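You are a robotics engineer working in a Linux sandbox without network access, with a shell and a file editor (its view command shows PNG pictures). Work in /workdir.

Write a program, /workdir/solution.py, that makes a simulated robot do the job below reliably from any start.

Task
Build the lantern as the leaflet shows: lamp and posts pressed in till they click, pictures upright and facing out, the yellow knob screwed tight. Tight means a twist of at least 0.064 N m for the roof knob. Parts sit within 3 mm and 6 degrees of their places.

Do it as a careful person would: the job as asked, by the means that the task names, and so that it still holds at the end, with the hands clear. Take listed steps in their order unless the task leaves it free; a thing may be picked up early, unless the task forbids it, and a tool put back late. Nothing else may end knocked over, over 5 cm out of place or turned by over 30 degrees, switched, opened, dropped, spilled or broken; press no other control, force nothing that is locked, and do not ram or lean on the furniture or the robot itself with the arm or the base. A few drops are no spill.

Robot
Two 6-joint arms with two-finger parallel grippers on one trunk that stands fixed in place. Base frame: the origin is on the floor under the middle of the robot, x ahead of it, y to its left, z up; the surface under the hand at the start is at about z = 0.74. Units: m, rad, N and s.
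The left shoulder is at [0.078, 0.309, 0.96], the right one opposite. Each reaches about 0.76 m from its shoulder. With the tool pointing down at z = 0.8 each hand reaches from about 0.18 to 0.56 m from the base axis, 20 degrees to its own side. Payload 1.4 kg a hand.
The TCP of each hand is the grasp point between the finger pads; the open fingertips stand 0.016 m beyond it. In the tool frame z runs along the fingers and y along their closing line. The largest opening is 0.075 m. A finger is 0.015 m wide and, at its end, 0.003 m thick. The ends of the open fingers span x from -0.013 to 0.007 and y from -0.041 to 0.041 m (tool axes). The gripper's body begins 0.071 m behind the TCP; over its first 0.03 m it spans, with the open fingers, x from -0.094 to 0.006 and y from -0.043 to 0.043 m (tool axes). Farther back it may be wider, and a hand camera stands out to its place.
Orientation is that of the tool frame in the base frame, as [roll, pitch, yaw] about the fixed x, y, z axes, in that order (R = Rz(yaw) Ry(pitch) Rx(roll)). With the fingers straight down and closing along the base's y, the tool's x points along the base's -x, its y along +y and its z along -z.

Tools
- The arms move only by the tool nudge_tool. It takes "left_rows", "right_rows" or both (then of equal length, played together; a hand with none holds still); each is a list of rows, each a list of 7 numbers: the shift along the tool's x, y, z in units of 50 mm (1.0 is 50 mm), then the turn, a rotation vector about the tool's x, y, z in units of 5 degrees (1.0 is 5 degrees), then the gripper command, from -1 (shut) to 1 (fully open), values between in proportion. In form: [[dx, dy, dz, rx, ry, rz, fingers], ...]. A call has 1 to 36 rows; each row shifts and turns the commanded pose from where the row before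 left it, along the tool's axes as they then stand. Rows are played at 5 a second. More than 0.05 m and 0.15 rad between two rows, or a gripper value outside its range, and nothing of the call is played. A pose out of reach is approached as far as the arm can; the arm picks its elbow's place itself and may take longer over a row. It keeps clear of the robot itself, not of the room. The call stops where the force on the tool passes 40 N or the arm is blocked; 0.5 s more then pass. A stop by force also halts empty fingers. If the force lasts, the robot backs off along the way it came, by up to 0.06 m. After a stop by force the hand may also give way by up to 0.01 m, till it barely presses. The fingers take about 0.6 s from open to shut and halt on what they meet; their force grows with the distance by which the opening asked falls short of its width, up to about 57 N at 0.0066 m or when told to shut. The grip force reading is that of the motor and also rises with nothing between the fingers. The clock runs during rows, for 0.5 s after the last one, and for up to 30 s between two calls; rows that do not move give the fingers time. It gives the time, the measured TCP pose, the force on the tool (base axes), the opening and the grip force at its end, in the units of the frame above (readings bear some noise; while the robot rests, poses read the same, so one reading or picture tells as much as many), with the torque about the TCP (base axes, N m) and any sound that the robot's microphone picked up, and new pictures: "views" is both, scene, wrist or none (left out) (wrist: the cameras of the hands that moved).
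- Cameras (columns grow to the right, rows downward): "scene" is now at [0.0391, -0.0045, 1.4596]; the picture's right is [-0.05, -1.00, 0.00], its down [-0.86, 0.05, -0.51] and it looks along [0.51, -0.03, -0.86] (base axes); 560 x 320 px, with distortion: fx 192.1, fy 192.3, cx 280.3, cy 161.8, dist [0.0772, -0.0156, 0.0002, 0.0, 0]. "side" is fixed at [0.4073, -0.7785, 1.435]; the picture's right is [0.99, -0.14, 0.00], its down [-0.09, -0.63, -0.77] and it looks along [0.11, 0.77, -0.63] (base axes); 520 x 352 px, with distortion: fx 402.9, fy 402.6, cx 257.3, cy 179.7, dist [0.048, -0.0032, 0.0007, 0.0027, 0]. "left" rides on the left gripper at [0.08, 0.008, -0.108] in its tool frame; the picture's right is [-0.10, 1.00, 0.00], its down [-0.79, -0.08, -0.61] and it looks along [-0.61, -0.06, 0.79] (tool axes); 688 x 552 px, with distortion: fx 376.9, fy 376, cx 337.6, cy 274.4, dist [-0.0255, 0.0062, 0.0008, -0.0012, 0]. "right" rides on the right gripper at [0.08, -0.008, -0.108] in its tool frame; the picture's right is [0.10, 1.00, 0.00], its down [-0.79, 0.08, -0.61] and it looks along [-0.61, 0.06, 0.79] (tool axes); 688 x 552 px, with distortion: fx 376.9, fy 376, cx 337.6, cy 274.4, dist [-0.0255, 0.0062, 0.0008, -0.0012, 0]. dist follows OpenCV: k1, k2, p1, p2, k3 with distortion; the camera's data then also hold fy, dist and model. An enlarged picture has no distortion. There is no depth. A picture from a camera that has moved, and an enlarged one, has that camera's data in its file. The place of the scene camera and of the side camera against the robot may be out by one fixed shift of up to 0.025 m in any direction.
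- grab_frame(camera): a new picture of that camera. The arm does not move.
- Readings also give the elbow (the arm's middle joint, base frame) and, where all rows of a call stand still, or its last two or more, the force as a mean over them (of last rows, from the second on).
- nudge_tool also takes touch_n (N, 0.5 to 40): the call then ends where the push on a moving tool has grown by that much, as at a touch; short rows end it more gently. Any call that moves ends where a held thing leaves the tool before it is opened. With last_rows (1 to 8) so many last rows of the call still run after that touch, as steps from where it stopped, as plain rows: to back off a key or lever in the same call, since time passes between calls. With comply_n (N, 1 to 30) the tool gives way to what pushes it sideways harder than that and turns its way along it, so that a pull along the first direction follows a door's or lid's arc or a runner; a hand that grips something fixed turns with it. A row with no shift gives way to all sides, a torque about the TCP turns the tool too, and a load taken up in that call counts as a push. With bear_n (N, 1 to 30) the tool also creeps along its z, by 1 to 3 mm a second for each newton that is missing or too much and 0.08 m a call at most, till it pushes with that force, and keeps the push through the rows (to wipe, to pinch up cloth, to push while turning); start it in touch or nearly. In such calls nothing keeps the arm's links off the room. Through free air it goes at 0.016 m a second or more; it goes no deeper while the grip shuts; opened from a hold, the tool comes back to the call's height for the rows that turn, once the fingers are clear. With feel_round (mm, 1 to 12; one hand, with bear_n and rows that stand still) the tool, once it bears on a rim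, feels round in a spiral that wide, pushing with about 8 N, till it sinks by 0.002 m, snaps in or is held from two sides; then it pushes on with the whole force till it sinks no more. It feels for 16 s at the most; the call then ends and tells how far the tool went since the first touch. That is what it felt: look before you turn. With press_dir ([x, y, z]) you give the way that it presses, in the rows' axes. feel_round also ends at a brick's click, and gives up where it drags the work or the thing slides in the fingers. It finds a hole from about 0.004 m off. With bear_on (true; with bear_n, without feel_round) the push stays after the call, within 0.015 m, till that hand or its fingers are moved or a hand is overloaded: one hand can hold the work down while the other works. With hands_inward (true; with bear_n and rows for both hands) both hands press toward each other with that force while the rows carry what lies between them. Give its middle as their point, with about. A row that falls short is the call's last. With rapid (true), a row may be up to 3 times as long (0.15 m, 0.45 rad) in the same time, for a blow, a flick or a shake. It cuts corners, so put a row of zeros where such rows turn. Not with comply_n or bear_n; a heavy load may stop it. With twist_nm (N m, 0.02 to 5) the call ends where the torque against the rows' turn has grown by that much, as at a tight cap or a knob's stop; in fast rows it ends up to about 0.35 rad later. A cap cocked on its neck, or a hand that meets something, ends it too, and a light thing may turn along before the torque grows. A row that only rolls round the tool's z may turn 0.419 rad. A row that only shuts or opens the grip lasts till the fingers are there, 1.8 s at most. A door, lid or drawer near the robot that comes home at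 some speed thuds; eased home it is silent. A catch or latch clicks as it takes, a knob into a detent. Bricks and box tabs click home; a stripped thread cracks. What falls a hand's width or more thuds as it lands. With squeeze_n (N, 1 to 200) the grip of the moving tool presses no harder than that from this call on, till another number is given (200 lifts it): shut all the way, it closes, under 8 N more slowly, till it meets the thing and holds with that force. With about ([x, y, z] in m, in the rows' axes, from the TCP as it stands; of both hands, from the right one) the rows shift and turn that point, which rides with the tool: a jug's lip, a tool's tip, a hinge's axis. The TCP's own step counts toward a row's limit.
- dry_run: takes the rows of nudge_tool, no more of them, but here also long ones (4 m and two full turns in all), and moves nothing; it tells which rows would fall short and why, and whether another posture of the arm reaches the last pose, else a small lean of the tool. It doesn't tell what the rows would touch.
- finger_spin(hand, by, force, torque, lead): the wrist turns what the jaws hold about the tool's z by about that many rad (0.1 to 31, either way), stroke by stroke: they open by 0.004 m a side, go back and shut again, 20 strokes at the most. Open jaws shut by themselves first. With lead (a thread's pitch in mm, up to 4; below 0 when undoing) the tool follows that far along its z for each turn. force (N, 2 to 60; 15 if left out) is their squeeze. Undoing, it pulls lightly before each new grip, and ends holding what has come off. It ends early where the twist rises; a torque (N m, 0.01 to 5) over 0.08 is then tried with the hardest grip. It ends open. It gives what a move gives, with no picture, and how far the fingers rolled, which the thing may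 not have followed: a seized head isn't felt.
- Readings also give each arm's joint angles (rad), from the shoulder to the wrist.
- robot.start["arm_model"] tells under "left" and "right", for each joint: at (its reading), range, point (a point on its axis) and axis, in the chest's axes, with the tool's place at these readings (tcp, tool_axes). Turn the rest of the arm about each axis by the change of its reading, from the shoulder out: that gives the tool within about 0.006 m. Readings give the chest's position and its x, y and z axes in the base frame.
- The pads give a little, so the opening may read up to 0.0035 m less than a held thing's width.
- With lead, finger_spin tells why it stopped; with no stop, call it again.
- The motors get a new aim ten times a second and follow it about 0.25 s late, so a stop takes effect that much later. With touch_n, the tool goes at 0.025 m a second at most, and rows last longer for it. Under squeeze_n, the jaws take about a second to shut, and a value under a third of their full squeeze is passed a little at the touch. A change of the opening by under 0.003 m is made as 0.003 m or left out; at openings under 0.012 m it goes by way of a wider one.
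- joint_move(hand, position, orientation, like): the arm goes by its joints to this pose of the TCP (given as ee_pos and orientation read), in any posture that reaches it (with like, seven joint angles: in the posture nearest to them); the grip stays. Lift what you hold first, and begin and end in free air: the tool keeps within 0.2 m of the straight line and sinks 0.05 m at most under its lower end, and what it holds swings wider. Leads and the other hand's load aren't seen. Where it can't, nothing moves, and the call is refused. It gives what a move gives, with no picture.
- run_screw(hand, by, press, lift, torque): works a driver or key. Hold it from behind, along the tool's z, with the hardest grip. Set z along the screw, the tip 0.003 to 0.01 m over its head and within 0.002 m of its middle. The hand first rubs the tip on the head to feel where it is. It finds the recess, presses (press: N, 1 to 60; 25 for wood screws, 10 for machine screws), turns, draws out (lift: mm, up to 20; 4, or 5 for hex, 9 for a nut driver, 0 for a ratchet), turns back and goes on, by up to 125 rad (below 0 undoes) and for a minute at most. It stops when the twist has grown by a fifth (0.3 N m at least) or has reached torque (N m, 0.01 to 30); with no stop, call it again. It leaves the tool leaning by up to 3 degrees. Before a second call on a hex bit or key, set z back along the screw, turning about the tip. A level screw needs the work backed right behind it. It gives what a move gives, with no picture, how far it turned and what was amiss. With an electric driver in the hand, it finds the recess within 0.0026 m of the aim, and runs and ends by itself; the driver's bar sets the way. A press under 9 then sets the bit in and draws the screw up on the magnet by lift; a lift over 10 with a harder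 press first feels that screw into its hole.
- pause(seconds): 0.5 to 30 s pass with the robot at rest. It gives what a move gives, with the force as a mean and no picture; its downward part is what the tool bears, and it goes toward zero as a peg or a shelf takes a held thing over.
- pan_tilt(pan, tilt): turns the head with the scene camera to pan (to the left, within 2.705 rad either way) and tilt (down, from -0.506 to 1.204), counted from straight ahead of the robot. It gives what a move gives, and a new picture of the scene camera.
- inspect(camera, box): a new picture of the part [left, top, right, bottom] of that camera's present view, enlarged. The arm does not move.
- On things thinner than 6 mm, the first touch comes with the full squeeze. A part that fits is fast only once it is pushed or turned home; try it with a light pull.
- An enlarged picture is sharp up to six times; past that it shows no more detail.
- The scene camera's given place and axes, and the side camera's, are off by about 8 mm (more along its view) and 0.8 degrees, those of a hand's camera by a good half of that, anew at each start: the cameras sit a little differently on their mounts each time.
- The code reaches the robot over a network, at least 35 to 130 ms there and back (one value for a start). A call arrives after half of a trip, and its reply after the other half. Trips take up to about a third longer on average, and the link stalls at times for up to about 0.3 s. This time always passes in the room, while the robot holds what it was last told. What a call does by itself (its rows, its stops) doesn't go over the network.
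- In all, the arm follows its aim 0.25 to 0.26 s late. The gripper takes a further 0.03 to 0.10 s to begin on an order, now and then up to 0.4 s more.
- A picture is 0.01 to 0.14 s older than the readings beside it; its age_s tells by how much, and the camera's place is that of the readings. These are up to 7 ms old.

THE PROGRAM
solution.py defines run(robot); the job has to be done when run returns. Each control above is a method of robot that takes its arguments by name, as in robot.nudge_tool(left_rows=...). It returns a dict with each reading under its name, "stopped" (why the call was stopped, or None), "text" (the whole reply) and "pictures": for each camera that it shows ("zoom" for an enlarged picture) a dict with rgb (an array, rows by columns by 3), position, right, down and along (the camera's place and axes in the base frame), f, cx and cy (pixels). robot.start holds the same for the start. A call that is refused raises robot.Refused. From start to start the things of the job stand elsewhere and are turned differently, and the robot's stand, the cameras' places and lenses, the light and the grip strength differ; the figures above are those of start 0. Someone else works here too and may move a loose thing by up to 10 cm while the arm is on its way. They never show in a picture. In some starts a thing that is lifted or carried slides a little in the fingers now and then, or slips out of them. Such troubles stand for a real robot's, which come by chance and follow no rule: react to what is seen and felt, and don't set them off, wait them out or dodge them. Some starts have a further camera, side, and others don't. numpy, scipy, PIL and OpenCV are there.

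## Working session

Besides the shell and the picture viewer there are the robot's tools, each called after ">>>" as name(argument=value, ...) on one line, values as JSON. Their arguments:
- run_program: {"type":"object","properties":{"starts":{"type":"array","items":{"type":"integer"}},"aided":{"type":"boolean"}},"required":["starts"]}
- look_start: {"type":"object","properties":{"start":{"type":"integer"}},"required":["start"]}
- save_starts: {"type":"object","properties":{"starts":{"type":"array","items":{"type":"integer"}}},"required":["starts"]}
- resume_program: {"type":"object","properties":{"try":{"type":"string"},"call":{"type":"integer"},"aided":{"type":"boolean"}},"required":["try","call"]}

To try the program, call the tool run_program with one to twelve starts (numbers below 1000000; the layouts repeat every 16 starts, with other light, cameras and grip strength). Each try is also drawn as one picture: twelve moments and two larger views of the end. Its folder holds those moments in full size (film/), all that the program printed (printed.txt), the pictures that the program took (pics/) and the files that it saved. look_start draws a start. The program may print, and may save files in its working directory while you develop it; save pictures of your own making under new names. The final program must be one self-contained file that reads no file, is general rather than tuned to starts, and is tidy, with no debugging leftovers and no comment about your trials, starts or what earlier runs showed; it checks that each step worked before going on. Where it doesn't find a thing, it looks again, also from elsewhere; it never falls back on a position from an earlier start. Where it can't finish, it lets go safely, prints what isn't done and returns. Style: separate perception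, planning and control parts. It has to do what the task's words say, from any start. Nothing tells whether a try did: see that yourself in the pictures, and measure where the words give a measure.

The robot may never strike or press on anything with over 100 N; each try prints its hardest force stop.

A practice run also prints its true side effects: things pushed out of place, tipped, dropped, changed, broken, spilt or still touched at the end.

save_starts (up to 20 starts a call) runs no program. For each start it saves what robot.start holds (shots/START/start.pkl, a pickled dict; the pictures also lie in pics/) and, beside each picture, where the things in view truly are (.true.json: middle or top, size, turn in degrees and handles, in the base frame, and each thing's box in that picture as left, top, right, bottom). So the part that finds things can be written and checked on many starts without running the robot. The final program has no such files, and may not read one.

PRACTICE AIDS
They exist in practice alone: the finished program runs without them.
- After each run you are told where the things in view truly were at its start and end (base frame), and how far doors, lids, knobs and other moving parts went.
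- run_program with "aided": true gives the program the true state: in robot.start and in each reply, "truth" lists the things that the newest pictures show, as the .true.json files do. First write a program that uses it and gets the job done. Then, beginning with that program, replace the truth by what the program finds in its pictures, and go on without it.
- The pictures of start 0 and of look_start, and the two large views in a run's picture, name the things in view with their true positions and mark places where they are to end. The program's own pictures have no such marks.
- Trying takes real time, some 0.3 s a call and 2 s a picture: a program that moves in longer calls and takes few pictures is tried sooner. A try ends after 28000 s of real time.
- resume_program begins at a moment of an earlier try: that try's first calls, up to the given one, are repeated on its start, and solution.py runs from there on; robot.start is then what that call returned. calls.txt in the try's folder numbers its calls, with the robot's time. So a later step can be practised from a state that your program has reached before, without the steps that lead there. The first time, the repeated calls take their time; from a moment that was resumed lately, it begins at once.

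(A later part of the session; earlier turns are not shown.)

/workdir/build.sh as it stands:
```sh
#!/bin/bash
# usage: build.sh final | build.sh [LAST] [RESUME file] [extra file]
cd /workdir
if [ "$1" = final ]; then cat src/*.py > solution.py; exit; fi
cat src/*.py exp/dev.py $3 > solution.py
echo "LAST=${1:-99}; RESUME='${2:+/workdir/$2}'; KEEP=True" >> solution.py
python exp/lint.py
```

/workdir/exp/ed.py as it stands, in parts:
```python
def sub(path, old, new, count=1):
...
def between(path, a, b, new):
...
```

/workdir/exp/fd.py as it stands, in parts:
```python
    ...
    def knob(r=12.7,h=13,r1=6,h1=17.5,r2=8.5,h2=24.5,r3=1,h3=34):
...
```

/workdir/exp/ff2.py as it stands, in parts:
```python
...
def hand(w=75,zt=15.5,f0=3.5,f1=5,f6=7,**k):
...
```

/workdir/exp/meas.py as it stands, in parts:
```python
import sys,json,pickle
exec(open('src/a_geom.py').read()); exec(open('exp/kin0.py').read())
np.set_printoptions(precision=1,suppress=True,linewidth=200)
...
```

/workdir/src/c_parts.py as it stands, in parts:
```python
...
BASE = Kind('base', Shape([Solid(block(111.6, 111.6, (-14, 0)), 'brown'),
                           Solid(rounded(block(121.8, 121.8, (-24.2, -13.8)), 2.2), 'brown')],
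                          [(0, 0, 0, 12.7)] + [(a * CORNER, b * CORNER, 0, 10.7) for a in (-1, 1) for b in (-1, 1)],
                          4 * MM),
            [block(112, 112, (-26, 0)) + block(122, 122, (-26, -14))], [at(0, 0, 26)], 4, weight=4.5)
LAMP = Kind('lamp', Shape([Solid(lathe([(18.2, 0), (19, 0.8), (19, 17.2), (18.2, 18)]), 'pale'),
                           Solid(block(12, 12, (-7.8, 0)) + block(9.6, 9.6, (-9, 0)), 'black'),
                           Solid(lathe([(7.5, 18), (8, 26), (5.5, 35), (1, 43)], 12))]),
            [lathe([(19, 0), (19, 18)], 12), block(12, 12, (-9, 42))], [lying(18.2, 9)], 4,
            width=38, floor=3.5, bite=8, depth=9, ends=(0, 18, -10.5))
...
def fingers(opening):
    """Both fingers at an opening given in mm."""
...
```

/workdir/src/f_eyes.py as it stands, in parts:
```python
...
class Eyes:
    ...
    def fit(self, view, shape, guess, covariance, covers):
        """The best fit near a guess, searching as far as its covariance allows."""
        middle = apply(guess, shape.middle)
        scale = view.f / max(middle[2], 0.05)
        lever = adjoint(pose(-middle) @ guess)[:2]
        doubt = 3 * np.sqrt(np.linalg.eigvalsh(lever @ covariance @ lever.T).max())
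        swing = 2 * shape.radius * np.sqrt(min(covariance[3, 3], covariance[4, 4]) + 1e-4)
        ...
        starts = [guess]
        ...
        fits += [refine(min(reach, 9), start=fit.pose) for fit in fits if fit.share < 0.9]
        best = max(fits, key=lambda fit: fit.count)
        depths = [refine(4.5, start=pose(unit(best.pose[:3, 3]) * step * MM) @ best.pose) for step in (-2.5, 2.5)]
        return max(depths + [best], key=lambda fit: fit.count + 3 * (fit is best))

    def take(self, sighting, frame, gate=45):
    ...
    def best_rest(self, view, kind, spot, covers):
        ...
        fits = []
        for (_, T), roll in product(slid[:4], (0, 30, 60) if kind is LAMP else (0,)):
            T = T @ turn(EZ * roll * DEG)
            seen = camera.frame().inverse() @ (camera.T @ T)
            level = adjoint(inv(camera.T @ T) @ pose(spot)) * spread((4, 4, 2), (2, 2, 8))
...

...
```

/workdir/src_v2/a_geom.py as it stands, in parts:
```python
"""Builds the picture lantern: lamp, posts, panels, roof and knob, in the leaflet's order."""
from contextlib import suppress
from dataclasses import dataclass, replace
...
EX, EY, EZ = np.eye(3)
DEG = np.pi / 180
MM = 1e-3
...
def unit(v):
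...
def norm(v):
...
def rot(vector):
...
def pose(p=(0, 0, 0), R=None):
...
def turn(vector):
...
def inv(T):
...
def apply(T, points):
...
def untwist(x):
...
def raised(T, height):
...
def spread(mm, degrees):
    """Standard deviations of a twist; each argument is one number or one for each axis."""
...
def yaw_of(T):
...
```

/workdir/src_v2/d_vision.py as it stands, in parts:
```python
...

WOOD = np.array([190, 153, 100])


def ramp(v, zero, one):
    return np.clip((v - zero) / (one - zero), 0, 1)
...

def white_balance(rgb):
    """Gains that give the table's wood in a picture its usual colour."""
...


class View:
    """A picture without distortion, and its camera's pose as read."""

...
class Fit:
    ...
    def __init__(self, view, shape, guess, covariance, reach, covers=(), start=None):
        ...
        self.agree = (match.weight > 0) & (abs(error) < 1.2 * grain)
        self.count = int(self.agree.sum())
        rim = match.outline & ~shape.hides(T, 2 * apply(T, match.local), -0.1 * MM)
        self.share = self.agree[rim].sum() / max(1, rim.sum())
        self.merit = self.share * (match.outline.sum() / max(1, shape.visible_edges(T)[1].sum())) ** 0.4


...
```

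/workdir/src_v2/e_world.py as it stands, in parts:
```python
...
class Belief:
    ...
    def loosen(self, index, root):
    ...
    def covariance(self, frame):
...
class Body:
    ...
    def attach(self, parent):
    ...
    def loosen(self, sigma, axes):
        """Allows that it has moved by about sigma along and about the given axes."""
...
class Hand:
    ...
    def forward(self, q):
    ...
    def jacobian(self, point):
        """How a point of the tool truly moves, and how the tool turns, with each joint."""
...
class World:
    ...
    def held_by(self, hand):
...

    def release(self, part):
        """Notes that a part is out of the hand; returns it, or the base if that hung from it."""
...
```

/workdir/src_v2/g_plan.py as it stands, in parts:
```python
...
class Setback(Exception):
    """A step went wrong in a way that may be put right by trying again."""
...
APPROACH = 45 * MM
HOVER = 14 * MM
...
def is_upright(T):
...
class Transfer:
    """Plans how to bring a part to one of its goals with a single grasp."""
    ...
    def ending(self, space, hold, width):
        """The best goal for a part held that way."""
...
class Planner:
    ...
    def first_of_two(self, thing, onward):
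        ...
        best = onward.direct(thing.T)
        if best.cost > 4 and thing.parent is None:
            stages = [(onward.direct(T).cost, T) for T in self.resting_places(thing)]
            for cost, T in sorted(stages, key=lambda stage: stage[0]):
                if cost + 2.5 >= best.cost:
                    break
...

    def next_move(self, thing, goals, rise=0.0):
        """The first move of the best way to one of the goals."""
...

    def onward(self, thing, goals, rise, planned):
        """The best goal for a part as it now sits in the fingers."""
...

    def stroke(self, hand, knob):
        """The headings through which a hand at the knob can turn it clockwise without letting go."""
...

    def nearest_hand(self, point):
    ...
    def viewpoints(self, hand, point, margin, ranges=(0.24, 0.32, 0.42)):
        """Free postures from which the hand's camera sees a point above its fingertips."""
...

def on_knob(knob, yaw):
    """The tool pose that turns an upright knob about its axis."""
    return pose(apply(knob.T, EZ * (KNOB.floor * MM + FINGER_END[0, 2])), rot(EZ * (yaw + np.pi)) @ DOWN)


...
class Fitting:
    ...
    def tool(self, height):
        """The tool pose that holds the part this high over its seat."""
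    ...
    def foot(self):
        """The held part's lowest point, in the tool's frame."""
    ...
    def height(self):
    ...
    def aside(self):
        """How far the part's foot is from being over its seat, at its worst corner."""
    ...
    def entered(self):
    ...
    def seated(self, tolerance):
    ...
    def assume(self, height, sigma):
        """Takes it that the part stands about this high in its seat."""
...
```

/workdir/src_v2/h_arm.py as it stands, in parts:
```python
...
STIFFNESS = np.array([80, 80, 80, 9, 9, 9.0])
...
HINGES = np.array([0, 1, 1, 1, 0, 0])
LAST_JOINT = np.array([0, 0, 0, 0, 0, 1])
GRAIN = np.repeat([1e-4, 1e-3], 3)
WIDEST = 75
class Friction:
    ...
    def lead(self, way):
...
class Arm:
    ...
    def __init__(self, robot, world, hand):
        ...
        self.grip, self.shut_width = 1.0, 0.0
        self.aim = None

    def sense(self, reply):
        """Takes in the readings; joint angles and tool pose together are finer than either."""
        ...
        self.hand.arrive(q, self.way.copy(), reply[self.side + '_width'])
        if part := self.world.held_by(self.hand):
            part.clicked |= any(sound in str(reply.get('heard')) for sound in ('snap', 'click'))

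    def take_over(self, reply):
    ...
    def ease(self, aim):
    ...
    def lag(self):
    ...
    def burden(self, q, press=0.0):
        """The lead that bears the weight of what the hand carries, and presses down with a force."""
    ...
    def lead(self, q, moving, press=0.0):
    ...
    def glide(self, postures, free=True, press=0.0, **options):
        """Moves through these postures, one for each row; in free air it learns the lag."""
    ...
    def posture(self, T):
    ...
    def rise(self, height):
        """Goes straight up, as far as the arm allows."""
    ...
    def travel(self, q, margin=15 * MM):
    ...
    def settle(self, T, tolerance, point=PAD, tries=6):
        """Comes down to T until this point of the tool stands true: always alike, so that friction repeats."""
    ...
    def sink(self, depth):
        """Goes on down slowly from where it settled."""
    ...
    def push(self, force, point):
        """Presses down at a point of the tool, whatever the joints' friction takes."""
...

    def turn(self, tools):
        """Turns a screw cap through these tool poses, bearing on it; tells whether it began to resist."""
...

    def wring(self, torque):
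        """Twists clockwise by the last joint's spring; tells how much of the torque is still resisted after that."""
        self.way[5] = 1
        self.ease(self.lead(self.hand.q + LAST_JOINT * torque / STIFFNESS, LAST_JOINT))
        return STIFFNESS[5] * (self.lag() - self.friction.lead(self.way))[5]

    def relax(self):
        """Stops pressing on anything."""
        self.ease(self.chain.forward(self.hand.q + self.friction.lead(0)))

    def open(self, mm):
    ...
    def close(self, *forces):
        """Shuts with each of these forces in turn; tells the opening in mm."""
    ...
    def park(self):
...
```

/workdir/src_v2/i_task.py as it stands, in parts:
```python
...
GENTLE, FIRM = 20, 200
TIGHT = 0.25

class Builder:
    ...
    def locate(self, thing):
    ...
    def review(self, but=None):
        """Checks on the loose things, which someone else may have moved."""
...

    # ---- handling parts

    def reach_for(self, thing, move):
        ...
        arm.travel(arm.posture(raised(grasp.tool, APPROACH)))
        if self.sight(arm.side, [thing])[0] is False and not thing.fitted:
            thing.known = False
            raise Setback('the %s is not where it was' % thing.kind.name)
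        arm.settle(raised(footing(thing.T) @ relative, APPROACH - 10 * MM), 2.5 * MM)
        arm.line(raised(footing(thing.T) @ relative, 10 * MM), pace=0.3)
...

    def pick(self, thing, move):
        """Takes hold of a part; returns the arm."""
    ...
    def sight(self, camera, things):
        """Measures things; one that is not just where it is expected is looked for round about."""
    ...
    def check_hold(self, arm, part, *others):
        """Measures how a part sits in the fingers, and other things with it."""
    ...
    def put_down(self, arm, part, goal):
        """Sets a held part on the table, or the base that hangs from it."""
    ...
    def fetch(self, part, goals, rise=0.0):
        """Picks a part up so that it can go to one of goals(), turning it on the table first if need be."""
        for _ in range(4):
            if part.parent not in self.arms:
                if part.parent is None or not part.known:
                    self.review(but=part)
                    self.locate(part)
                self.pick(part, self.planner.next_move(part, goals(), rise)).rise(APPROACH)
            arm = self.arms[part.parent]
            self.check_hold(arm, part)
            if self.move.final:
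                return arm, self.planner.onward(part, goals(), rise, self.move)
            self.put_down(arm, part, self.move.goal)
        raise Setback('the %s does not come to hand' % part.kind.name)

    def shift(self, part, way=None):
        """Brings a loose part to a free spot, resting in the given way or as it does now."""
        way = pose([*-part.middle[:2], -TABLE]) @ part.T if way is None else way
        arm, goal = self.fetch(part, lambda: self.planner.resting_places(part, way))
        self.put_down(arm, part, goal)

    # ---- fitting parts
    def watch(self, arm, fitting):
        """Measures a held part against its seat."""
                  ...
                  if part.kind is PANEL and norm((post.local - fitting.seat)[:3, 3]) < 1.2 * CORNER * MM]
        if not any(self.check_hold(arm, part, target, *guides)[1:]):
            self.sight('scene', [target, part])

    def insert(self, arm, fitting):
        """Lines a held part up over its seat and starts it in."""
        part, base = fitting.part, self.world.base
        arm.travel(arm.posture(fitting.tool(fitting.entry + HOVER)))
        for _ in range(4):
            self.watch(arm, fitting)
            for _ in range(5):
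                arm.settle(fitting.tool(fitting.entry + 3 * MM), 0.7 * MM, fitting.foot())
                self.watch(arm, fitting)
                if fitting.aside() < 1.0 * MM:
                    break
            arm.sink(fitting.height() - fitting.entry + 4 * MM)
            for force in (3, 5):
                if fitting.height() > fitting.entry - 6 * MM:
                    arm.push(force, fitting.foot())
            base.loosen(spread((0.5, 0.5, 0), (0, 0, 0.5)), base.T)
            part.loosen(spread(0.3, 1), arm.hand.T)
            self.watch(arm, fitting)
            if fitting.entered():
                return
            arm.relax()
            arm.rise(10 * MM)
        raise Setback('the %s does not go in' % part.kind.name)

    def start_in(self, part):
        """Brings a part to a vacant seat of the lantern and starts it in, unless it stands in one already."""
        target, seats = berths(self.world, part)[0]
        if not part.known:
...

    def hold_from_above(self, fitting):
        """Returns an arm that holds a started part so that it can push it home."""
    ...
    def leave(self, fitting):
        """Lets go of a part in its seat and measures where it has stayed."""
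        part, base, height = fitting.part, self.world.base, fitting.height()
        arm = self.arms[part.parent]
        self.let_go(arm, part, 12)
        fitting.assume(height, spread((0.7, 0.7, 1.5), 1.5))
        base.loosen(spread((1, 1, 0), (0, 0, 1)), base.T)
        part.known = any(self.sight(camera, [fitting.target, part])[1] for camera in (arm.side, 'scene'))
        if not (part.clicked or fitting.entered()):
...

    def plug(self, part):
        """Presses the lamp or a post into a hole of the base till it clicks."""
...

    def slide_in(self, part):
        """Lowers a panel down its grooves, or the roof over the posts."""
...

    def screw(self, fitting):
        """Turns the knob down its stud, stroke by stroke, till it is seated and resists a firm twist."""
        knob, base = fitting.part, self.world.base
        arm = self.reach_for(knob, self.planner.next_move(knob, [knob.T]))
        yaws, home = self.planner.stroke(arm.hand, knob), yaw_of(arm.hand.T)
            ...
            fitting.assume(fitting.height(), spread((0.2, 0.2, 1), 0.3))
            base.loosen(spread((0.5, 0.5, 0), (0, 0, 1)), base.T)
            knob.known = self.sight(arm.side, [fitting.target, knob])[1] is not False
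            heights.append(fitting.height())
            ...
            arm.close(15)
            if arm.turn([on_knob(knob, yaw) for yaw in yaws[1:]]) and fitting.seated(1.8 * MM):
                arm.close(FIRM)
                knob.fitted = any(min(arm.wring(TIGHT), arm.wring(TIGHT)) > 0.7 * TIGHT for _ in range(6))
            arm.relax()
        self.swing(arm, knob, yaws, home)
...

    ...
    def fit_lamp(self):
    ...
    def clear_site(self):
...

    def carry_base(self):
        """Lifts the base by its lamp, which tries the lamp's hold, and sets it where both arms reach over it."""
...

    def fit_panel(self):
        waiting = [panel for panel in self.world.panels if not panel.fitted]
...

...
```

```bash
cd /workdir && python - <<'E'
exec(open('/workdir/exp/ed.py').read())
# vision
sub('src/d_vision.py','''WOOD = np.array([190, 153, 100])


''','')
between('src/d_vision.py','def white_balance','class View','')
sub('src/f_eyes.py','''        best = max(fits, key=lambda fit: fit.count)
        depths = [refine(4.5, start=pose(unit(best.pose[:3, 3]) * step * MM) @ best.pose) for step in (-2.5, 2.5)]
        return max(depths + [best], key=lambda fit: fit.count + 3 * (fit is best))
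''','''        if max(fit.share for fit in fits) < 0.75:
            scatter = np.random.default_rng(0).multivariate_normal(np.zeros(6), covariance, 16)
            fits += [refine(5, start=guess @ untwist(step * k / 10)) for k, step in enumerate(scatter)]
        best = max(fits, key=lambda fit: fit.score)
        starts = [pose(unit(best.pose[:3, 3]) * step * MM) @ best.pose for step in (-2.5, 2.5)]
        if covariance[5, 5] > (20 * DEG) ** 2:
            starts += [best.pose @ turn(EZ * roll * DEG) for roll in range(-45, 45, 9)]
        return max([refine(4.5, start=start) for start in starts] + [best], key=lambda fit: fit.score + 3 * (fit is best))
''')
sub('src/d_vision.py','''        self.count = int(self.agree.sum())
''','''        self.count = int(self.agree.sum())
        self.score = self.count - 0.3 * np.sum(match.outline & ~self.agree)
''')
sub('src/f_eyes.py','''        for (_, T), roll in product(slid[:4], (0, 30, 60) if kind is LAMP else (0,)):
            T = T @ turn(EZ * roll * DEG)
''','''        for _, T in slid[:4]:
''')
E
time python exp/bench.py '03[67]_*' panel,lamp,knob
```

```text
panel 253 mean 0.956 <.55: 1 <.7: 4 su>20: 5 su>45: 3 ['64:205']
lamp 339 mean 0.928 <.55: 1 <.7: 18 su>20: 1 su>45: 0 ['76:32']
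knob 346 mean 0.862 <.55: 5 <.7: 20 su>20: 1 su>45: 1 ['711:298', '711:299', '711:342', '711:345', '711:348']
real	0m39.888s
user	1m18.051s
sys	0m0.679s
```

```bash
cd /workdir && python - <<'E'
exec(open('/workdir/exp/ed.py').read())
sub('src/f_eyes.py','''        return max([refine(4.5, start=start) for start in starts] + [best], key=lambda fit: fit.score + 3 * (fit is best))
''','''        fits = [refine(4.5, start=start) for start in starts]
        return max(fits + [best], key=lambda fit: fit.score + 3 * (fit is best))
''')
# arm
sub('src/h_arm.py','''        self.aim = None

''','''        self.aim = self.part = None

''')
sub('src/h_arm.py','''        if part := self.world.held_by(self.hand):
            part.clicked |= any(sound in str(reply.get('heard')) for sound in ('snap', 'click'))
''','''        for sound in re.findall('snap|click|pop', str(reply.get('heard'))) if self.part else ():
            self.part.clicked = sound != 'pop'
            self.part.fitted &= self.part.clicked
''')
sub('src/a_geom.py','from contextlib import suppress','import re\nfrom contextlib import suppress')
sub('src/h_arm.py','''    def turn(self, tools):''','''    def wiggle(self, T, point):
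        """Bears down while a point of the tool circles and rocks about its place at T."""
        pivot = pose(apply(T, point))
        sways = [spread(3, 4) * np.sin(a / 4) * (np.cos(a), np.sin(a), 0, 0, 0, np.sin(1.5 * a))
                 for a in np.linspace(0, 4 * np.pi, 33)]
        self.glide([self.posture(pivot @ untwist(sway) @ inv(pivot) @ T) for sway in sways], free=False, press=5.0)

    def turn(self, tools):''')
between('src/h_arm.py','''    def wring(self, torque):''','''    def relax(self):''','''    def wring(self, torque):
        """Bears down and twists clockwise about the fingers' middle; tells how much of the torque is resisted."""
        rate = np.linalg.solve(self.hand.jacobian(np.zeros(3)), np.r_[0, 0, 0, -EZ])
        self.way = np.sign(rate) * (abs(rate) > 0.02)
        self.ease(self.lead(self.hand.q + rate * torque / (STIFFNESS @ rate ** 2), 1, press=8.0))
        return rate @ (STIFFNESS * (self.lag() - self.friction.lead(self.way) - self.burden(self.hand.q, 8.0)))

''')
sub('src/h_arm.py','LAST_JOINT = np.array([0, 0, 0, 0, 0, 1])\n','')
# plan
sub('src/g_plan.py','if best.cost > 4 and thing.parent is None:','if best.cost > 3 and thing.parent is None:')
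sub('src/g_plan.py','if cost + 2.5 >= best.cost:','if cost + 1.6 >= best.cost:')
between('src/g_plan.py','''    def onward(self, thing, goals, rise, planned):''','''    def stroke(''','''    def onward(self, thing, goals, rise, width):
        """The best move on for a part as it now sits in the fingers."""
        spaces = [space for space in self.spaces(thing) if space.hand is thing.parent]
        return Transfer(spaces, thing.kind, goals, rise).ending(spaces[0], thing.local, width)

''')
sub('src/g_plan.py','''

def on_knob(knob, yaw):''','''
    def peg_view(self, hand, part):
        """The posture from which the hand's camera best sees the underside of a lying part, if there is any."""
        mount = self.world.cameras[hand.side].local

        def cost(q):
            facing = -unit((inv(part.T) @ hand.forward(q) @ mount)[:3, 3])[2]
            return 0.05 * norm(q - hand.q) - min(facing, 0.6)

        return min(self.viewpoints(hand, part.T[:3, 3], 25 * MM, (0.2, 0.26, 0.32)), key=cost, default=None)


def on_knob(knob, yaw):''')
# task
sub('src/i_task.py','''    # ---- handling parts
''','''    def study_peg(self, lamp):
        """Looks at the lying lamp's square peg, as its round body doesn't tell how that is turned."""
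        arm = self.arms[self.planner.nearest_hand(lamp.middle)]
        q = self.planner.peg_view(arm.hand, lamp)
        if q is not None:
            self.park(but=arm)
            arm.open(WIDEST)
            arm.travel(q)
            lamp.loosen(spread(0, (0, 0, 30)), lamp.T)
            self.confirm(arm, lamp)

    def confirm(self, arm, thing):
        """Measures a thing from close by, and gives it up for lost if it isn't there."""
        if self.sight(arm.side, [thing])[0] is False and not thing.fitted:
            thing.known = False
            raise Setback('the %s is not where it was' % thing.kind.name)

    # ---- handling parts
''')
sub('src/i_task.py','''        if self.sight(arm.side, [thing])[0] is False and not thing.fitted:
            thing.known = False
            raise Setback('the %s is not where it was' % thing.kind.name)
        arm.settle(raised(footing''','''        arm.part = thing
        self.confirm(arm, thing)
        arm.settle(raised(footing''')
between('src/i_task.py','''        for _ in range(4):
            if part.parent not in self.arms:''','''        raise Setback('the %s does not come to hand''','''        for _ in range(4):
            fresh = part.parent not in self.arms
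            if fresh:
                if part.parent is None or not part.known:
                    self.review(but=part)
                    self.locate(part)
                if part.kind is LAMP and not is_upright(part.T):
                    self.study_peg(part)
                self.pick(part, self.planner.next_move(part, goals(), rise)).rise(APPROACH)
            arm = self.arms[part.parent]
            self.check_hold(arm, part)
            if not self.move.final:
                self.put_down(arm, part, self.move.goal)
            elif not fresh and not is_upright(self.origin):
                self.put_down(arm, part, self.origin)
            else:
                onward = self.planner.onward(part, goals(), rise, self.move.grasp.width)
                return arm, (onward if np.isfinite(onward.cost) else self.move).goal
''')
sub('src/i_task.py','''        """Picks a part up so that it can go to one of goals(), turning it on the table first if need be."""''','''        """Picks a part up so that it can go to one of goals(), turning it on the table first if need be.

        A part that lay on its side and is still held after a setback is laid back and taken anew.
        """''')
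sub('src/i_task.py','''        if not any(self.check_hold(arm, part, target, *guides)[1:]):
            self.sight('scene', [target, part])
''','''        if not any(self.check_hold(arm, part, target, *guides)[1:]) and self.sight('scene', [target, part])[0] is False:
            raise Setback('the %s is not where it was' % target.kind.name)
''')
between('src/i_task.py','''        part, base = fitting.part, self.world.base
        arm.travel(arm.posture(fitting.tool(''','''    def start_in(''','''        arm.travel(arm.posture(fitting.tool(fitting.entry + HOVER)))
        for _ in range(4):
            self.watch(arm, fitting)
            for _ in range(5):
                arm.settle(fitting.tool(fitting.entry + 3 * MM), 0.7 * MM, fitting.foot())
                self.watch(arm, fitting)
                if fitting.aside() < 1.0 * MM:
                    break
            arm.sink(fitting.height() - fitting.entry + 4 * MM)
            touch = arm.hand.T
            for force in (3, 5):
                if fitting.height() > fitting.entry - 6 * MM:
                    arm.push(force, fitting.foot())
            self.watch_after_touch(arm, fitting)
            if not fitting.entered() and fitting.aside() < 1.8 * MM:
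                arm.wiggle(raised(touch, -3 * MM), fitting.foot())
                self.watch_after_touch(arm, fitting)
            if fitting.entered():
                return
            arm.relax()
            arm.rise(10 * MM)
        raise Setback('the %s does not go in' % fitting.part.kind.name)

''')
sub('src/i_task.py','''    def insert(self, arm, fitting):''','''    def watch_after_touch(self, arm, fitting):
        self.world.jostle(0.5, 1)
        fitting.part.loosen(spread(0.3, 1), arm.hand.T)
        self.watch(arm, fitting)

    def insert(self, arm, fitting):''')
sub('src/e_world.py','''    def release(self, part):''','''    def jostle(self, mm, degrees):
        """Allows that the base has slid on the table."""
        self.base.loosen(spread((mm, mm, 0), (0, 0, degrees)), self.base.T)

    def release(self, part):''')
sub('src/i_task.py','''        part, base, height = fitting.part, self.world.base, fitting.height()
''','''        part, height = fitting.part, fitting.height()
''')
sub('src/i_task.py','''        base.loosen(spread((1, 1, 0), (0, 0, 1)), base.T)
''','''        self.world.jostle(1, 1)
''')
between('src/i_task.py','''    def plug(self, part):''','''    def slide_in(''','''    def press(self, arm, part):
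        """Presses a held part ever harder till it clicks."""
        for force in (6, 12, 17, 22, 26, 30, 34):
            if not part.clicked:
                arm.push(force, apply(part.local, part.kind.feet.mean(0)))

    def plug(self, part):
        """Presses the lamp or a post into a hole of the base."""
        fitting = self.start_in(part)
        arm = self.hold_from_above(fitting)
        with suppress(Setback):
            self.press(arm, part)
        if not part.clicked:
            self.world.mishaps.append(arm.hand.T)
        self.leave(fitting)
        if not (part.clicked or fitting.seated(0.4 * MM)):
            raise Setback('the %s has not clicked' % part.kind.name)
        fitting.assume(0, spread(0.25, 0.4))
        part.known = part.clicked = part.fitted = True

''')
sub('src/i_task.py','''        knob, base = fitting.part, self.world.base
''','''        knob = fitting.part
''')
sub('src/i_task.py','''            base.loosen(spread((0.5, 0.5, 0), (0, 0, 1)), base.T)
''','''            self.world.jostle(0.5, 1)
''')
sub('src/i_task.py','''            if arm.turn([on_knob(knob, yaw) for yaw in yaws[1:]]) and fitting.seated(1.8 * MM):
                arm.close(FIRM)
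                knob.fitted = any(min(arm.wring(TIGHT), arm.wring(TIGHT)) > 0.7 * TIGHT for _ in range(6))
''','''            if arm.turn([on_knob(knob, yaw) for yaw in yaws[1:]]):
                self.world.jostle(3, 5)
                if fitting.seated(1.8 * MM):
                    arm.close(FIRM)
                    knob.fitted = any(min(arm.wring(TIGHT), arm.wring(TIGHT)) > 0.7 * TIGHT for _ in range(6))
''')
sub('src/i_task.py','TIGHT = 0.25','TIGHT = 0.2')
between('src/i_task.py','''    def carry_base(self):''','''    def fit_panel(self):''','''    def lift_base(self):
        base, lamp = self.world.base, self.world.lamp
        self.fit_lamp()
        self.clear_site()
        self.locate(base)
        goals = [pose(self.planner.site) @ turn(EZ * (yaw_of(base.T) + yaw * DEG)) @ BASE.rests[0] @ lamp.local
                 for yaw in (0, -20, 20)]
        arm = self.pick(lamp, self.planner.next_move(lamp, goals))
        self.press(arm, lamp)
        base.attach(lamp)
        base.loosen(spread(1.5, 2), base.T)
        arm.rise(25 * MM)

    def carry_base(self):
        """Lifts the base by its lamp, which tries the lamp's hold, and sets it where both arms reach over it."""
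        base, lamp = self.world.base, self.world.lamp
        if base.parent is None and norm((base.middle - self.planner.site)[:2]) > 12 * MM:
            self.lift_base()
        if base.parent is lamp:
            arm = self.arms[lamp.parent]
            if self.check_hold(arm, lamp, base)[1] is False or not lamp.clicked:
                base.attach(None)
                base.known = lamp.fitted = lamp.clicked = False
                raise Setback('the lamp came out of the base')
            self.put_down(arm, lamp, pose(self.planner.site, rot(EZ * yaw_of(self.move.goal))) @ BASE.rests[0])
        self.fit_lamp()
        self.clear_site()

''')
E
./build.sh && sed -n '/def fetch/,/def shift/p' src/i_task.py
```

```text
    def fetch(self, part, goals, rise=0.0):
        """Picks a part up so that it can go to one of goals(), turning it on the table first if need be.

        A part that lay on its side and is still held after a setback is laid back and taken anew.
        """
        for _ in range(4):
            fresh = part.parent not in self.arms
            if fresh:
                if part.parent is None or not part.known:
                    self.review(but=part)
                    self.locate(part)
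                if part.kind is LAMP and not is_upright(part.T):
                    self.study_peg(part)
                self.pick(part, self.planner.next_move(part, goals(), rise)).rise(APPROACH)
            arm = self.arms[part.parent]
            self.check_hold(arm, part)
            if not self.move.final:
                self.put_down(arm, part, self.move.goal)
            elif not fresh and not is_upright(self.origin):
                self.put_down(arm, part, self.origin)
            else:
                onward = self.planner.onward(part, goals(), rise, self.move.grasp.width)
                return arm, (onward if np.isfinite(onward.cost) else self.move).goal
        raise Setback('the %s does not come to hand' % part.kind.name)

    def shift(self, part, way=None):
```

```bash
cd /workdir && ./build.sh 5
```

```text
(no output)
```

>>> run_program(starts=[6,8,9,10,11,12,13,14,15])

```text
start 6: the program ran to its end; ended at 404 s after 198 calls; force stops 0; side effects: none; picture: runs/038_start6/film.png
truly, at the start (base frame, m): lantern base middle [0.489, -0.047, 0.753], turned -81.0 degrees; picture panel middle [0.5, -0.23, 0.789], turned -90.0 degrees; picture panel middle [0.56, -0.23, 0.789], turned -90.0 degrees; picture panel middle [0.5, -0.34, 0.789], turned -90.0 degrees; picture panel middle [0.56, -0.34, 0.789], turned -90.0 degrees; lantern roof middle [0.361, -0.308, 0.772], turned 60.0 degrees; corner post middle [0.53, 0.245, 0.798], turned -90.0 degrees; corner post middle [0.53, 0.195, 0.798], turned -90.0 degrees; corner post middle [0.53, 0.145, 0.798], turned -90.0 degrees; corner post middle [0.53, 0.095, 0.798], turned -90.0 degrees; candle lamp middle [0.353, 0.312, 0.758], turned -111.0 degrees; roof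 knob middle [0.331, -0.109, 0.752], turned -93.0 degrees
truly, at the end (base frame, m): lantern base middle [0.3, -0.097, 0.753], turned -81.0 degrees; picture panel middle [0.5, -0.23, 0.789], turned -90.0 degrees; picture panel middle [0.56, -0.23, 0.789], turned -90.0 degrees; picture panel middle [0.5, -0.34, 0.789], turned -90.0 degrees; picture panel middle [0.56, -0.34, 0.789], turned -90.0 degrees; lantern roof middle [0.34, -0.509, 0.772], turned 0.0 degrees; corner post middle [0.53, 0.245, 0.798], turned -90.0 degrees; corner post middle [0.53, 0.195, 0.798], turned -90.0 degrees; corner post middle [0.53, 0.145, 0.798], turned -90.0 degrees; corner post middle [0.53, 0.095, 0.798], turned -90.0 degrees; candle lamp middle [0.3, -0.097, 0.783], turned 99.0 degrees; roof knob middle [0.408, -0.371, 0.752], turned 23.0 degrees
Setback: the knob is not where it was
END real 366s cpu 20s

start 8: the program ran to its end; ended at 371 s after 193 calls; force stops 0; side effects: none; picture: runs/038_start8/film.png
truly, at the start (base frame, m): lantern base middle [0.329, -0.02, 0.753], turned 112.0 degrees; picture panel middle [0.45, -0.18, 0.789], turned -90.0 degrees; picture panel middle [0.51, -0.18, 0.789], turned -90.0 degrees; picture panel middle [0.45, -0.29, 0.789], turned -90.0 degrees; picture panel middle [0.51, -0.29, 0.789], turned -90.0 degrees; lantern roof middle [0.301, -0.24, 0.772], turned -48.0 degrees; corner post middle [0.48, 0.295, 0.798], turned -90.0 degrees; corner post middle [0.48, 0.245, 0.798], turned -90.0 degrees; corner post middle [0.48, 0.195, 0.798], turned -90.0 degrees; corner post middle [0.48, 0.145, 0.798], turned -90.0 degrees; candle lamp middle [0.48, 0.034, 0.758], turned -94.0 degrees; roof knob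 middle [0.478, -0.061, 0.752], turned 3.0 degrees; cap block middle [0.37, -0.78, 0.755], turned -90.0 degrees; leaflet middle [0.709, 0.004, 0.873], turned -99.0 degrees
truly, at the end (base frame, m): lantern base middle [0.273, -0.077, 0.753], turned 132.0 degrees; picture panel middle [0.45, -0.18, 0.789], turned -90.0 degrees; picture panel middle [0.51, -0.18, 0.789], turned -90.0 degrees; picture panel middle [0.45, -0.29, 0.789], turned -90.0 degrees; picture panel middle [0.51, -0.29, 0.789], turned -90.0 degrees; lantern roof middle [0.333, -0.517, 0.772], turned -168.0 degrees; corner post middle [0.48, 0.295, 0.798], turned -90.0 degrees; corner post middle [0.48, 0.245, 0.798], turned -90.0 degrees; corner post middle [0.48, 0.195, 0.798], turned -90.0 degrees; corner post middle [0.48, 0.145, 0.798], turned -90.0 degrees; candle lamp middle [0.273, -0.077, 0.783], turned 134.0 degrees; roof knob middle [0.478, -0.061, 0.752], turned 3.0 degrees; leaflet middle [0.709, 0.004, 0.873], turned -99.0 degrees
Setback: the right arm was stopped: stopped in row 9 (right hand): the held thing left the tool; the commanded pose is now the measured one
END real 337s cpu 20s

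start 9: the program ran to its end; ended at 321 s after 167 calls; force stops 0; side effects: none; picture: runs/038_start9/film.png
truly, at the start (base frame, m): lantern base middle [0.308, 0.044, 0.753], turned -23.0 degrees; picture panel middle [0.45, -0.18, 0.789], turned -90.0 degrees; picture panel middle [0.51, -0.18, 0.789], turned -90.0 degrees; picture panel middle [0.45, -0.29, 0.789], turned -90.0 degrees; picture panel middle [0.51, -0.29, 0.789], turned -90.0 degrees; lantern roof middle [0.315, -0.209, 0.772], turned -117.0 degrees; corner post middle [0.48, 0.295, 0.798], turned -90.0 degrees; corner post middle [0.48, 0.245, 0.798], turned -90.0 degrees; corner post middle [0.48, 0.195, 0.798], turned -90.0 degrees; corner post middle [0.48, 0.145, 0.798], turned -90.0 degrees; candle lamp middle [0.583, 0.38, 0.758], turned -85.0 degrees; roof knob middle [0.576, 0.308, 0.752], turned -37.0 degrees; leaflet middle [0.671, 0.031, 0.873], turned -84.0 degrees
truly, at the end (base frame, m): lantern base middle [0.278, -0.094, 0.753], turned -3.0 degrees; picture panel middle [0.45, -0.18, 0.789], turned -90.0 degrees; picture panel middle [0.51, -0.18, 0.789], turned -90.0 degrees; picture panel middle [0.45, -0.29, 0.789], turned -90.0 degrees; picture panel middle [0.51, -0.29, 0.789], turned -90.0 degrees; lantern roof middle [0.328, -0.513, 0.772], turned 93.0 degrees; corner post middle [0.48, 0.295, 0.798], turned -90.0 degrees; corner post middle [0.48, 0.245, 0.798], turned -90.0 degrees; corner post middle [0.48, 0.195, 0.798], turned -90.0 degrees; corner post middle [0.48, 0.145, 0.798], turned -90.0 degrees; candle lamp middle [0.278, -0.094, 0.783], turned -93.0 degrees; roof knob middle [0.576, 0.308, 0.752], turned -37.0 degrees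; leaflet middle [0.671, 0.031, 0.873], turned -84.0 degrees
END real 293s cpu 19s

start 10: the program ran to its end; ended at 244 s after 120 calls; force stops 0; side effects: none; picture: runs/038_start10/film.png
truly, at the start (base frame, m): lantern base middle [0.383, -0.105, 0.753], turned 32.0 degrees; picture panel middle [0.5, -0.23, 0.789], turned -90.0 degrees; picture panel middle [0.56, -0.23, 0.789], turned -90.0 degrees; picture panel middle [0.5, -0.34, 0.789], turned -90.0 degrees; picture panel middle [0.56, -0.34, 0.789], turned -90.0 degrees; lantern roof middle [0.362, -0.36, 0.772], turned 134.0 degrees; corner post middle [0.53, 0.245, 0.798], turned -90.0 degrees; corner post middle [0.53, 0.195, 0.798], turned -90.0 degrees; corner post middle [0.53, 0.145, 0.798], turned -90.0 degrees; corner post middle [0.53, 0.095, 0.798], turned -90.0 degrees; candle lamp middle [0.566, 0.017, 0.758], turned 177.0 degrees; roof knob middle [0.404, 0.229, 0.752], turned 44.0 degrees
truly, at the end (base frame, m): lantern base middle [0.329, -0.103, 0.753], turned 52.0 degrees; picture panel middle [0.5, -0.23, 0.789], turned -90.0 degrees; picture panel middle [0.56, -0.23, 0.789], turned -90.0 degrees; picture panel middle [0.5, -0.34, 0.789], turned -90.0 degrees; picture panel middle [0.56, -0.34, 0.789], turned -90.0 degrees; lantern roof middle [0.362, -0.36, 0.772], turned 134.0 degrees; corner post middle [0.53, 0.245, 0.798], turned -90.0 degrees; corner post middle [0.53, 0.195, 0.798], turned -90.0 degrees; corner post middle [0.53, 0.145, 0.798], turned -90.0 degrees; corner post middle [0.53, 0.095, 0.798], turned -90.0 degrees; candle lamp middle [0.329, -0.103, 0.783], turned 142.0 degrees; roof knob middle [0.404, 0.229, 0.752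], turned 44.0 degrees; leaflet middle [0.724, -0.15, 0.873], turned -90.0 degrees
END real 217s cpu 12s

start 11: the program ran to its end; ended at 379 s after 201 calls; force stops 0; side effects: none; picture: runs/038_start11/film.png
truly, at the start (base frame, m): lantern base middle [0.475, -0.212, 0.753], turned 42.0 degrees; picture panel middle [0.45, -0.38, 0.789], turned -90.0 degrees; picture panel middle [0.51, -0.38, 0.789], turned -90.0 degrees; picture panel middle [0.45, -0.49, 0.789], turned -90.0 degrees; picture panel middle [0.51, -0.49, 0.789], turned -90.0 degrees; lantern roof middle [0.314, -0.46, 0.772], turned -147.0 degrees; corner post middle [0.48, 0.095, 0.798], turned -90.0 degrees; corner post middle [0.48, 0.045, 0.798], turned -90.0 degrees; corner post middle [0.48, -0.005, 0.798], turned -90.0 degrees; corner post middle [0.48, -0.055, 0.798], turned -90.0 degrees; candle lamp middle [0.271, -0.21, 0.758], turned -17.0 degrees; roof knob middle [0.273, -0.064, 0.752], turned -30.0 degrees
truly, at the end (base frame, m): lantern base middle [0.266, -0.067, 0.753], turned 62.0 degrees; picture panel middle [0.45, -0.38, 0.789], turned -90.0 degrees; picture panel middle [0.51, -0.38, 0.789], turned -90.0 degrees; picture panel middle [0.45, -0.49, 0.789], turned -90.0 degrees; picture panel middle [0.51, -0.49, 0.789], turned -90.0 degrees; lantern roof middle [0.314, -0.46, 0.772], turned -147.0 degrees; corner post middle [0.48, 0.095, 0.798], turned -90.0 degrees; corner post middle [0.48, 0.045, 0.798], turned -90.0 degrees; corner post middle [0.48, -0.005, 0.798], turned -90.0 degrees; corner post middle [0.48, -0.055, 0.798], turned -90.0 degrees; candle lamp middle [0.266, -0.067, 0.783], turned -118.0 degrees; roof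 knob middle [0.375, -0.315, 0.752], turned -89.0 degrees
Setback: the right arm was stopped: stopped in row 9 (right hand): the held thing left the tool; the commanded pose is now the measured one
END real 335s cpu 20s

start 12: the program ran to its end; ended at 1510 s after 707 calls; force stops 0; side effects: ln lamp is still touched; picture: runs/038_start12/film.png
truly, at the start (base frame, m): lantern base middle [0.47, -0.229, 0.753], turned -103.0 degrees; picture panel middle [0.45, -0.38, 0.789], turned -90.0 degrees; picture panel middle [0.51, -0.38, 0.789], turned -90.0 degrees; picture panel middle [0.45, -0.49, 0.789], turned -90.0 degrees; picture panel middle [0.51, -0.49, 0.789], turned -90.0 degrees; lantern roof middle [0.305, -0.249, 0.772], turned 9.0 degrees; corner post middle [0.48, 0.095, 0.798], turned -90.0 degrees; corner post middle [0.48, 0.045, 0.798], turned -90.0 degrees; corner post middle [0.48, -0.005, 0.798], turned -90.0 degrees; corner post middle [0.48, -0.055, 0.798], turned -90.0 degrees; candle lamp middle [0.51, 0.199, 0.758], turned 23.0 degrees; roof knob middle [0.334, 0.065, 0.752], turned -14.0 degrees; leaflet middle [0.706, -0.274, 0.873], turned -81.0 degrees
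truly, at the end (base frame, m): lantern base middle [0.446, -0.207, 0.753], turned -103.0 degrees; picture panel middle [0.45, -0.38, 0.789], turned -90.0 degrees; picture panel middle [0.51, -0.38, 0.789], turned -90.0 degrees; picture panel middle [0.45, -0.49, 0.789], turned -90.0 degrees; picture panel middle [0.51, -0.49, 0.789], turned -90.0 degrees; lantern roof middle [0.305, -0.249, 0.772], turned 9.0 degrees; corner post middle [0.48, 0.095, 0.798], turned -90.0 degrees; corner post middle [0.48, 0.045, 0.798], turned -90.0 degrees; corner post middle [0.48, -0.005, 0.798], turned -90.0 degrees; corner post middle [0.48, -0.055, 0.798], turned -90.0 degrees; candle lamp middle [0.446, -0.206, 0.778], turned 157.0 degrees; roof knob middle [0.334, 0.065, 0.752], turned -14.0 degrees; leaflet middle [0.706, -0.274, 0.873], turned -81.0 degrees
Setback: the lamp does not go in
Setback: the lamp does not go in
Setback: the lamp does not go in
Setback: the lamp does not go in
Setback: the lamp does not go in
Setback: the lamp does not go in
GAVE UP the lamp
END real 1648s cpu 73s

start 13: the program ran to its end; ended at 278 s after 144 calls; force stops 0; side effects: none; picture: runs/038_start13/film.png
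truly, at the start (base frame, m): lantern base middle [0.383, -0.08, 0.753], turned 161.0 degrees; picture panel middle [0.45, -0.28, 0.789], turned -90.0 degrees; picture panel middle [0.51, -0.28, 0.789], turned -90.0 degrees; picture panel middle [0.45, -0.39, 0.789], turned -90.0 degrees; picture panel middle [0.51, -0.39, 0.789], turned -90.0 degrees; lantern roof middle [0.286, -0.352, 0.772], turned 168.0 degrees; corner post middle [0.48, 0.195, 0.798], turned -90.0 degrees; corner post middle [0.48, 0.145, 0.798], turned -90.0 degrees; corner post middle [0.48, 0.095, 0.798], turned -90.0 degrees; corner post middle [0.48, 0.045, 0.798], turned -90.0 degrees; candle lamp middle [0.253, -0.192, 0.758], turned -81.0 degrees; roof knob middle [0.305, 0.107, 0.752], turned -14.0 degrees; leaflet middle [0.674, -0.184, 0.873], turned -82.0 degrees
truly, at the end (base frame, m): lantern base middle [0.292, -0.091, 0.753], turned 141.0 degrees; picture panel middle [0.45, -0.28, 0.789], turned -90.0 degrees; picture panel middle [0.51, -0.28, 0.789], turned -90.0 degrees; picture panel middle [0.45, -0.39, 0.789], turned -90.0 degrees; picture panel middle [0.51, -0.39, 0.789], turned -90.0 degrees; lantern roof middle [0.286, -0.352, 0.772], turned 168.0 degrees; corner post middle [0.48, 0.195, 0.798], turned -90.0 degrees; corner post middle [0.48, 0.145, 0.798], turned -90.0 degrees; corner post middle [0.48, 0.095, 0.798], turned -90.0 degrees; corner post middle [0.48, 0.045, 0.798], turned -90.0 degrees; candle lamp middle [0.292, -0.091, 0.783], turned 140.0 degrees; roof knob middle [0.305, 0.107, 0.752], turned -14.0 degrees; leaflet middle [0.674, -0.184, 0.873], turned -82.0 degrees
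END real 254s cpu 16s

start 14: the program ran to its end; ended at 1715 s after 767 calls; force stops 0; side effects: ln lamp is still touched; picture: runs/038_start14/film.png
truly, at the start (base frame, m): lantern base middle [0.311, 0.011, 0.753], turned -161.0 degrees; picture panel middle [0.45, -0.13, 0.789], turned -90.0 degrees; picture panel middle [0.51, -0.13, 0.789], turned -90.0 degrees; picture panel middle [0.45, -0.24, 0.789], turned -90.0 degrees; picture panel middle [0.51, -0.24, 0.789], turned -90.0 degrees; lantern roof middle [0.309, -0.231, 0.772], turned -114.0 degrees; corner post middle [0.48, 0.345, 0.798], turned -90.0 degrees; corner post middle [0.48, 0.295, 0.798], turned -90.0 degrees; corner post middle [0.48, 0.245, 0.798], turned -90.0 degrees; corner post middle [0.48, 0.195, 0.798], turned -90.0 degrees; candle lamp middle [0.531, 0.287, 0.758], turned 47.0 degrees; roof knob middle [0.242, 0.135, 0.752], turned -54.0 degrees; leaflet middle [0.724, 0.032, 0.873], turned -89.0 degrees
truly, at the end (base frame, m): lantern base middle [0.325, 0.024, 0.753], turned -161.0 degrees; picture panel middle [0.45, -0.13, 0.789], turned -90.0 degrees; picture panel middle [0.51, -0.13, 0.789], turned -90.0 degrees; picture panel middle [0.45, -0.24, 0.789], turned -90.0 degrees; picture panel middle [0.51, -0.24, 0.789], turned -90.0 degrees; lantern roof middle [0.309, -0.231, 0.772], turned -114.0 degrees; corner post middle [0.48, 0.345, 0.798], turned -90.0 degrees; corner post middle [0.48, 0.295, 0.798], turned -90.0 degrees; corner post middle [0.48, 0.245, 0.798], turned -90.0 degrees; corner post middle [0.48, 0.195, 0.798], turned -90.0 degrees; candle lamp middle [0.325, 0.024, 0.787], turned -122.0 degrees; roof knob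 middle [0.242, 0.135, 0.752], turned -54.0 degrees; cap block middle [0.37, -0.73, 0.755], turned -90.0 degrees; leaflet middle [0.724, 0.032, 0.873], turned -89.0 degrees
Setback: the lamp does not go in
Setback: the lamp does not go in
Setback: the lamp does not go in
Setback: the lamp does not go in
Setback: the lamp does not go in
Setback: the lamp does not go in
GAVE UP the lamp
END real 1826s cpu 75s

start 15: the program ran to its end; ended at 384 s after 196 calls; force stops 0; side effects: none; picture: runs/038_start15/film.png
truly, at the start (base frame, m): lantern base middle [0.485, -0.007, 0.753], turned 141.0 degrees; picture panel middle [0.45, -0.18, 0.789], turned -90.0 degrees; picture panel middle [0.51, -0.18, 0.789], turned -90.0 degrees; picture panel middle [0.45, -0.29, 0.789], turned -90.0 degrees; picture panel middle [0.51, -0.29, 0.789], turned -90.0 degrees; lantern roof middle [0.298, -0.231, 0.772], turned -79.0 degrees; corner post middle [0.48, 0.295, 0.798], turned -90.0 degrees; corner post middle [0.48, 0.245, 0.798], turned -90.0 degrees; corner post middle [0.48, 0.195, 0.798], turned -90.0 degrees; corner post middle [0.48, 0.145, 0.798], turned -90.0 degrees; candle lamp middle [0.35, 0.339, 0.758], turned -46.0 degrees; roof knob middle [0.576, 0.229, 0.752], turned -52.0 degrees; leaflet middle [0.693, -0.041, 0.873], turned -90.0 degrees
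truly, at the end (base frame, m): lantern base middle [0.284, -0.088, 0.753], turned 153.0 degrees; picture panel middle [0.45, -0.18, 0.789], turned -90.0 degrees; picture panel middle [0.51, -0.18, 0.789], turned -90.0 degrees; picture panel middle [0.45, -0.29, 0.789], turned -90.0 degrees; picture panel middle [0.51, -0.29, 0.789], turned -90.0 degrees; lantern roof middle [0.339, -0.519, 0.772], turned 100.0 degrees; corner post middle [0.48, 0.295, 0.798], turned -90.0 degrees; corner post middle [0.48, 0.245, 0.798], turned -90.0 degrees; corner post middle [0.48, 0.195, 0.798], turned -90.0 degrees; corner post middle [0.48, 0.145, 0.798], turned -90.0 degrees; candle lamp middle [0.284, -0.088, 0.783], turned 153.0 degrees; roof knob middle [0.576, 0.229, 0.752], turned -52.0 degrees; leaflet middle [0.693, -0.041, 0.873], turned -90.0 degrees
Setback: the right arm was stopped: stopped in row 9 (right hand): the held thing left the tool; the commanded pose is now the measured one
END real 336s cpu 17s
```

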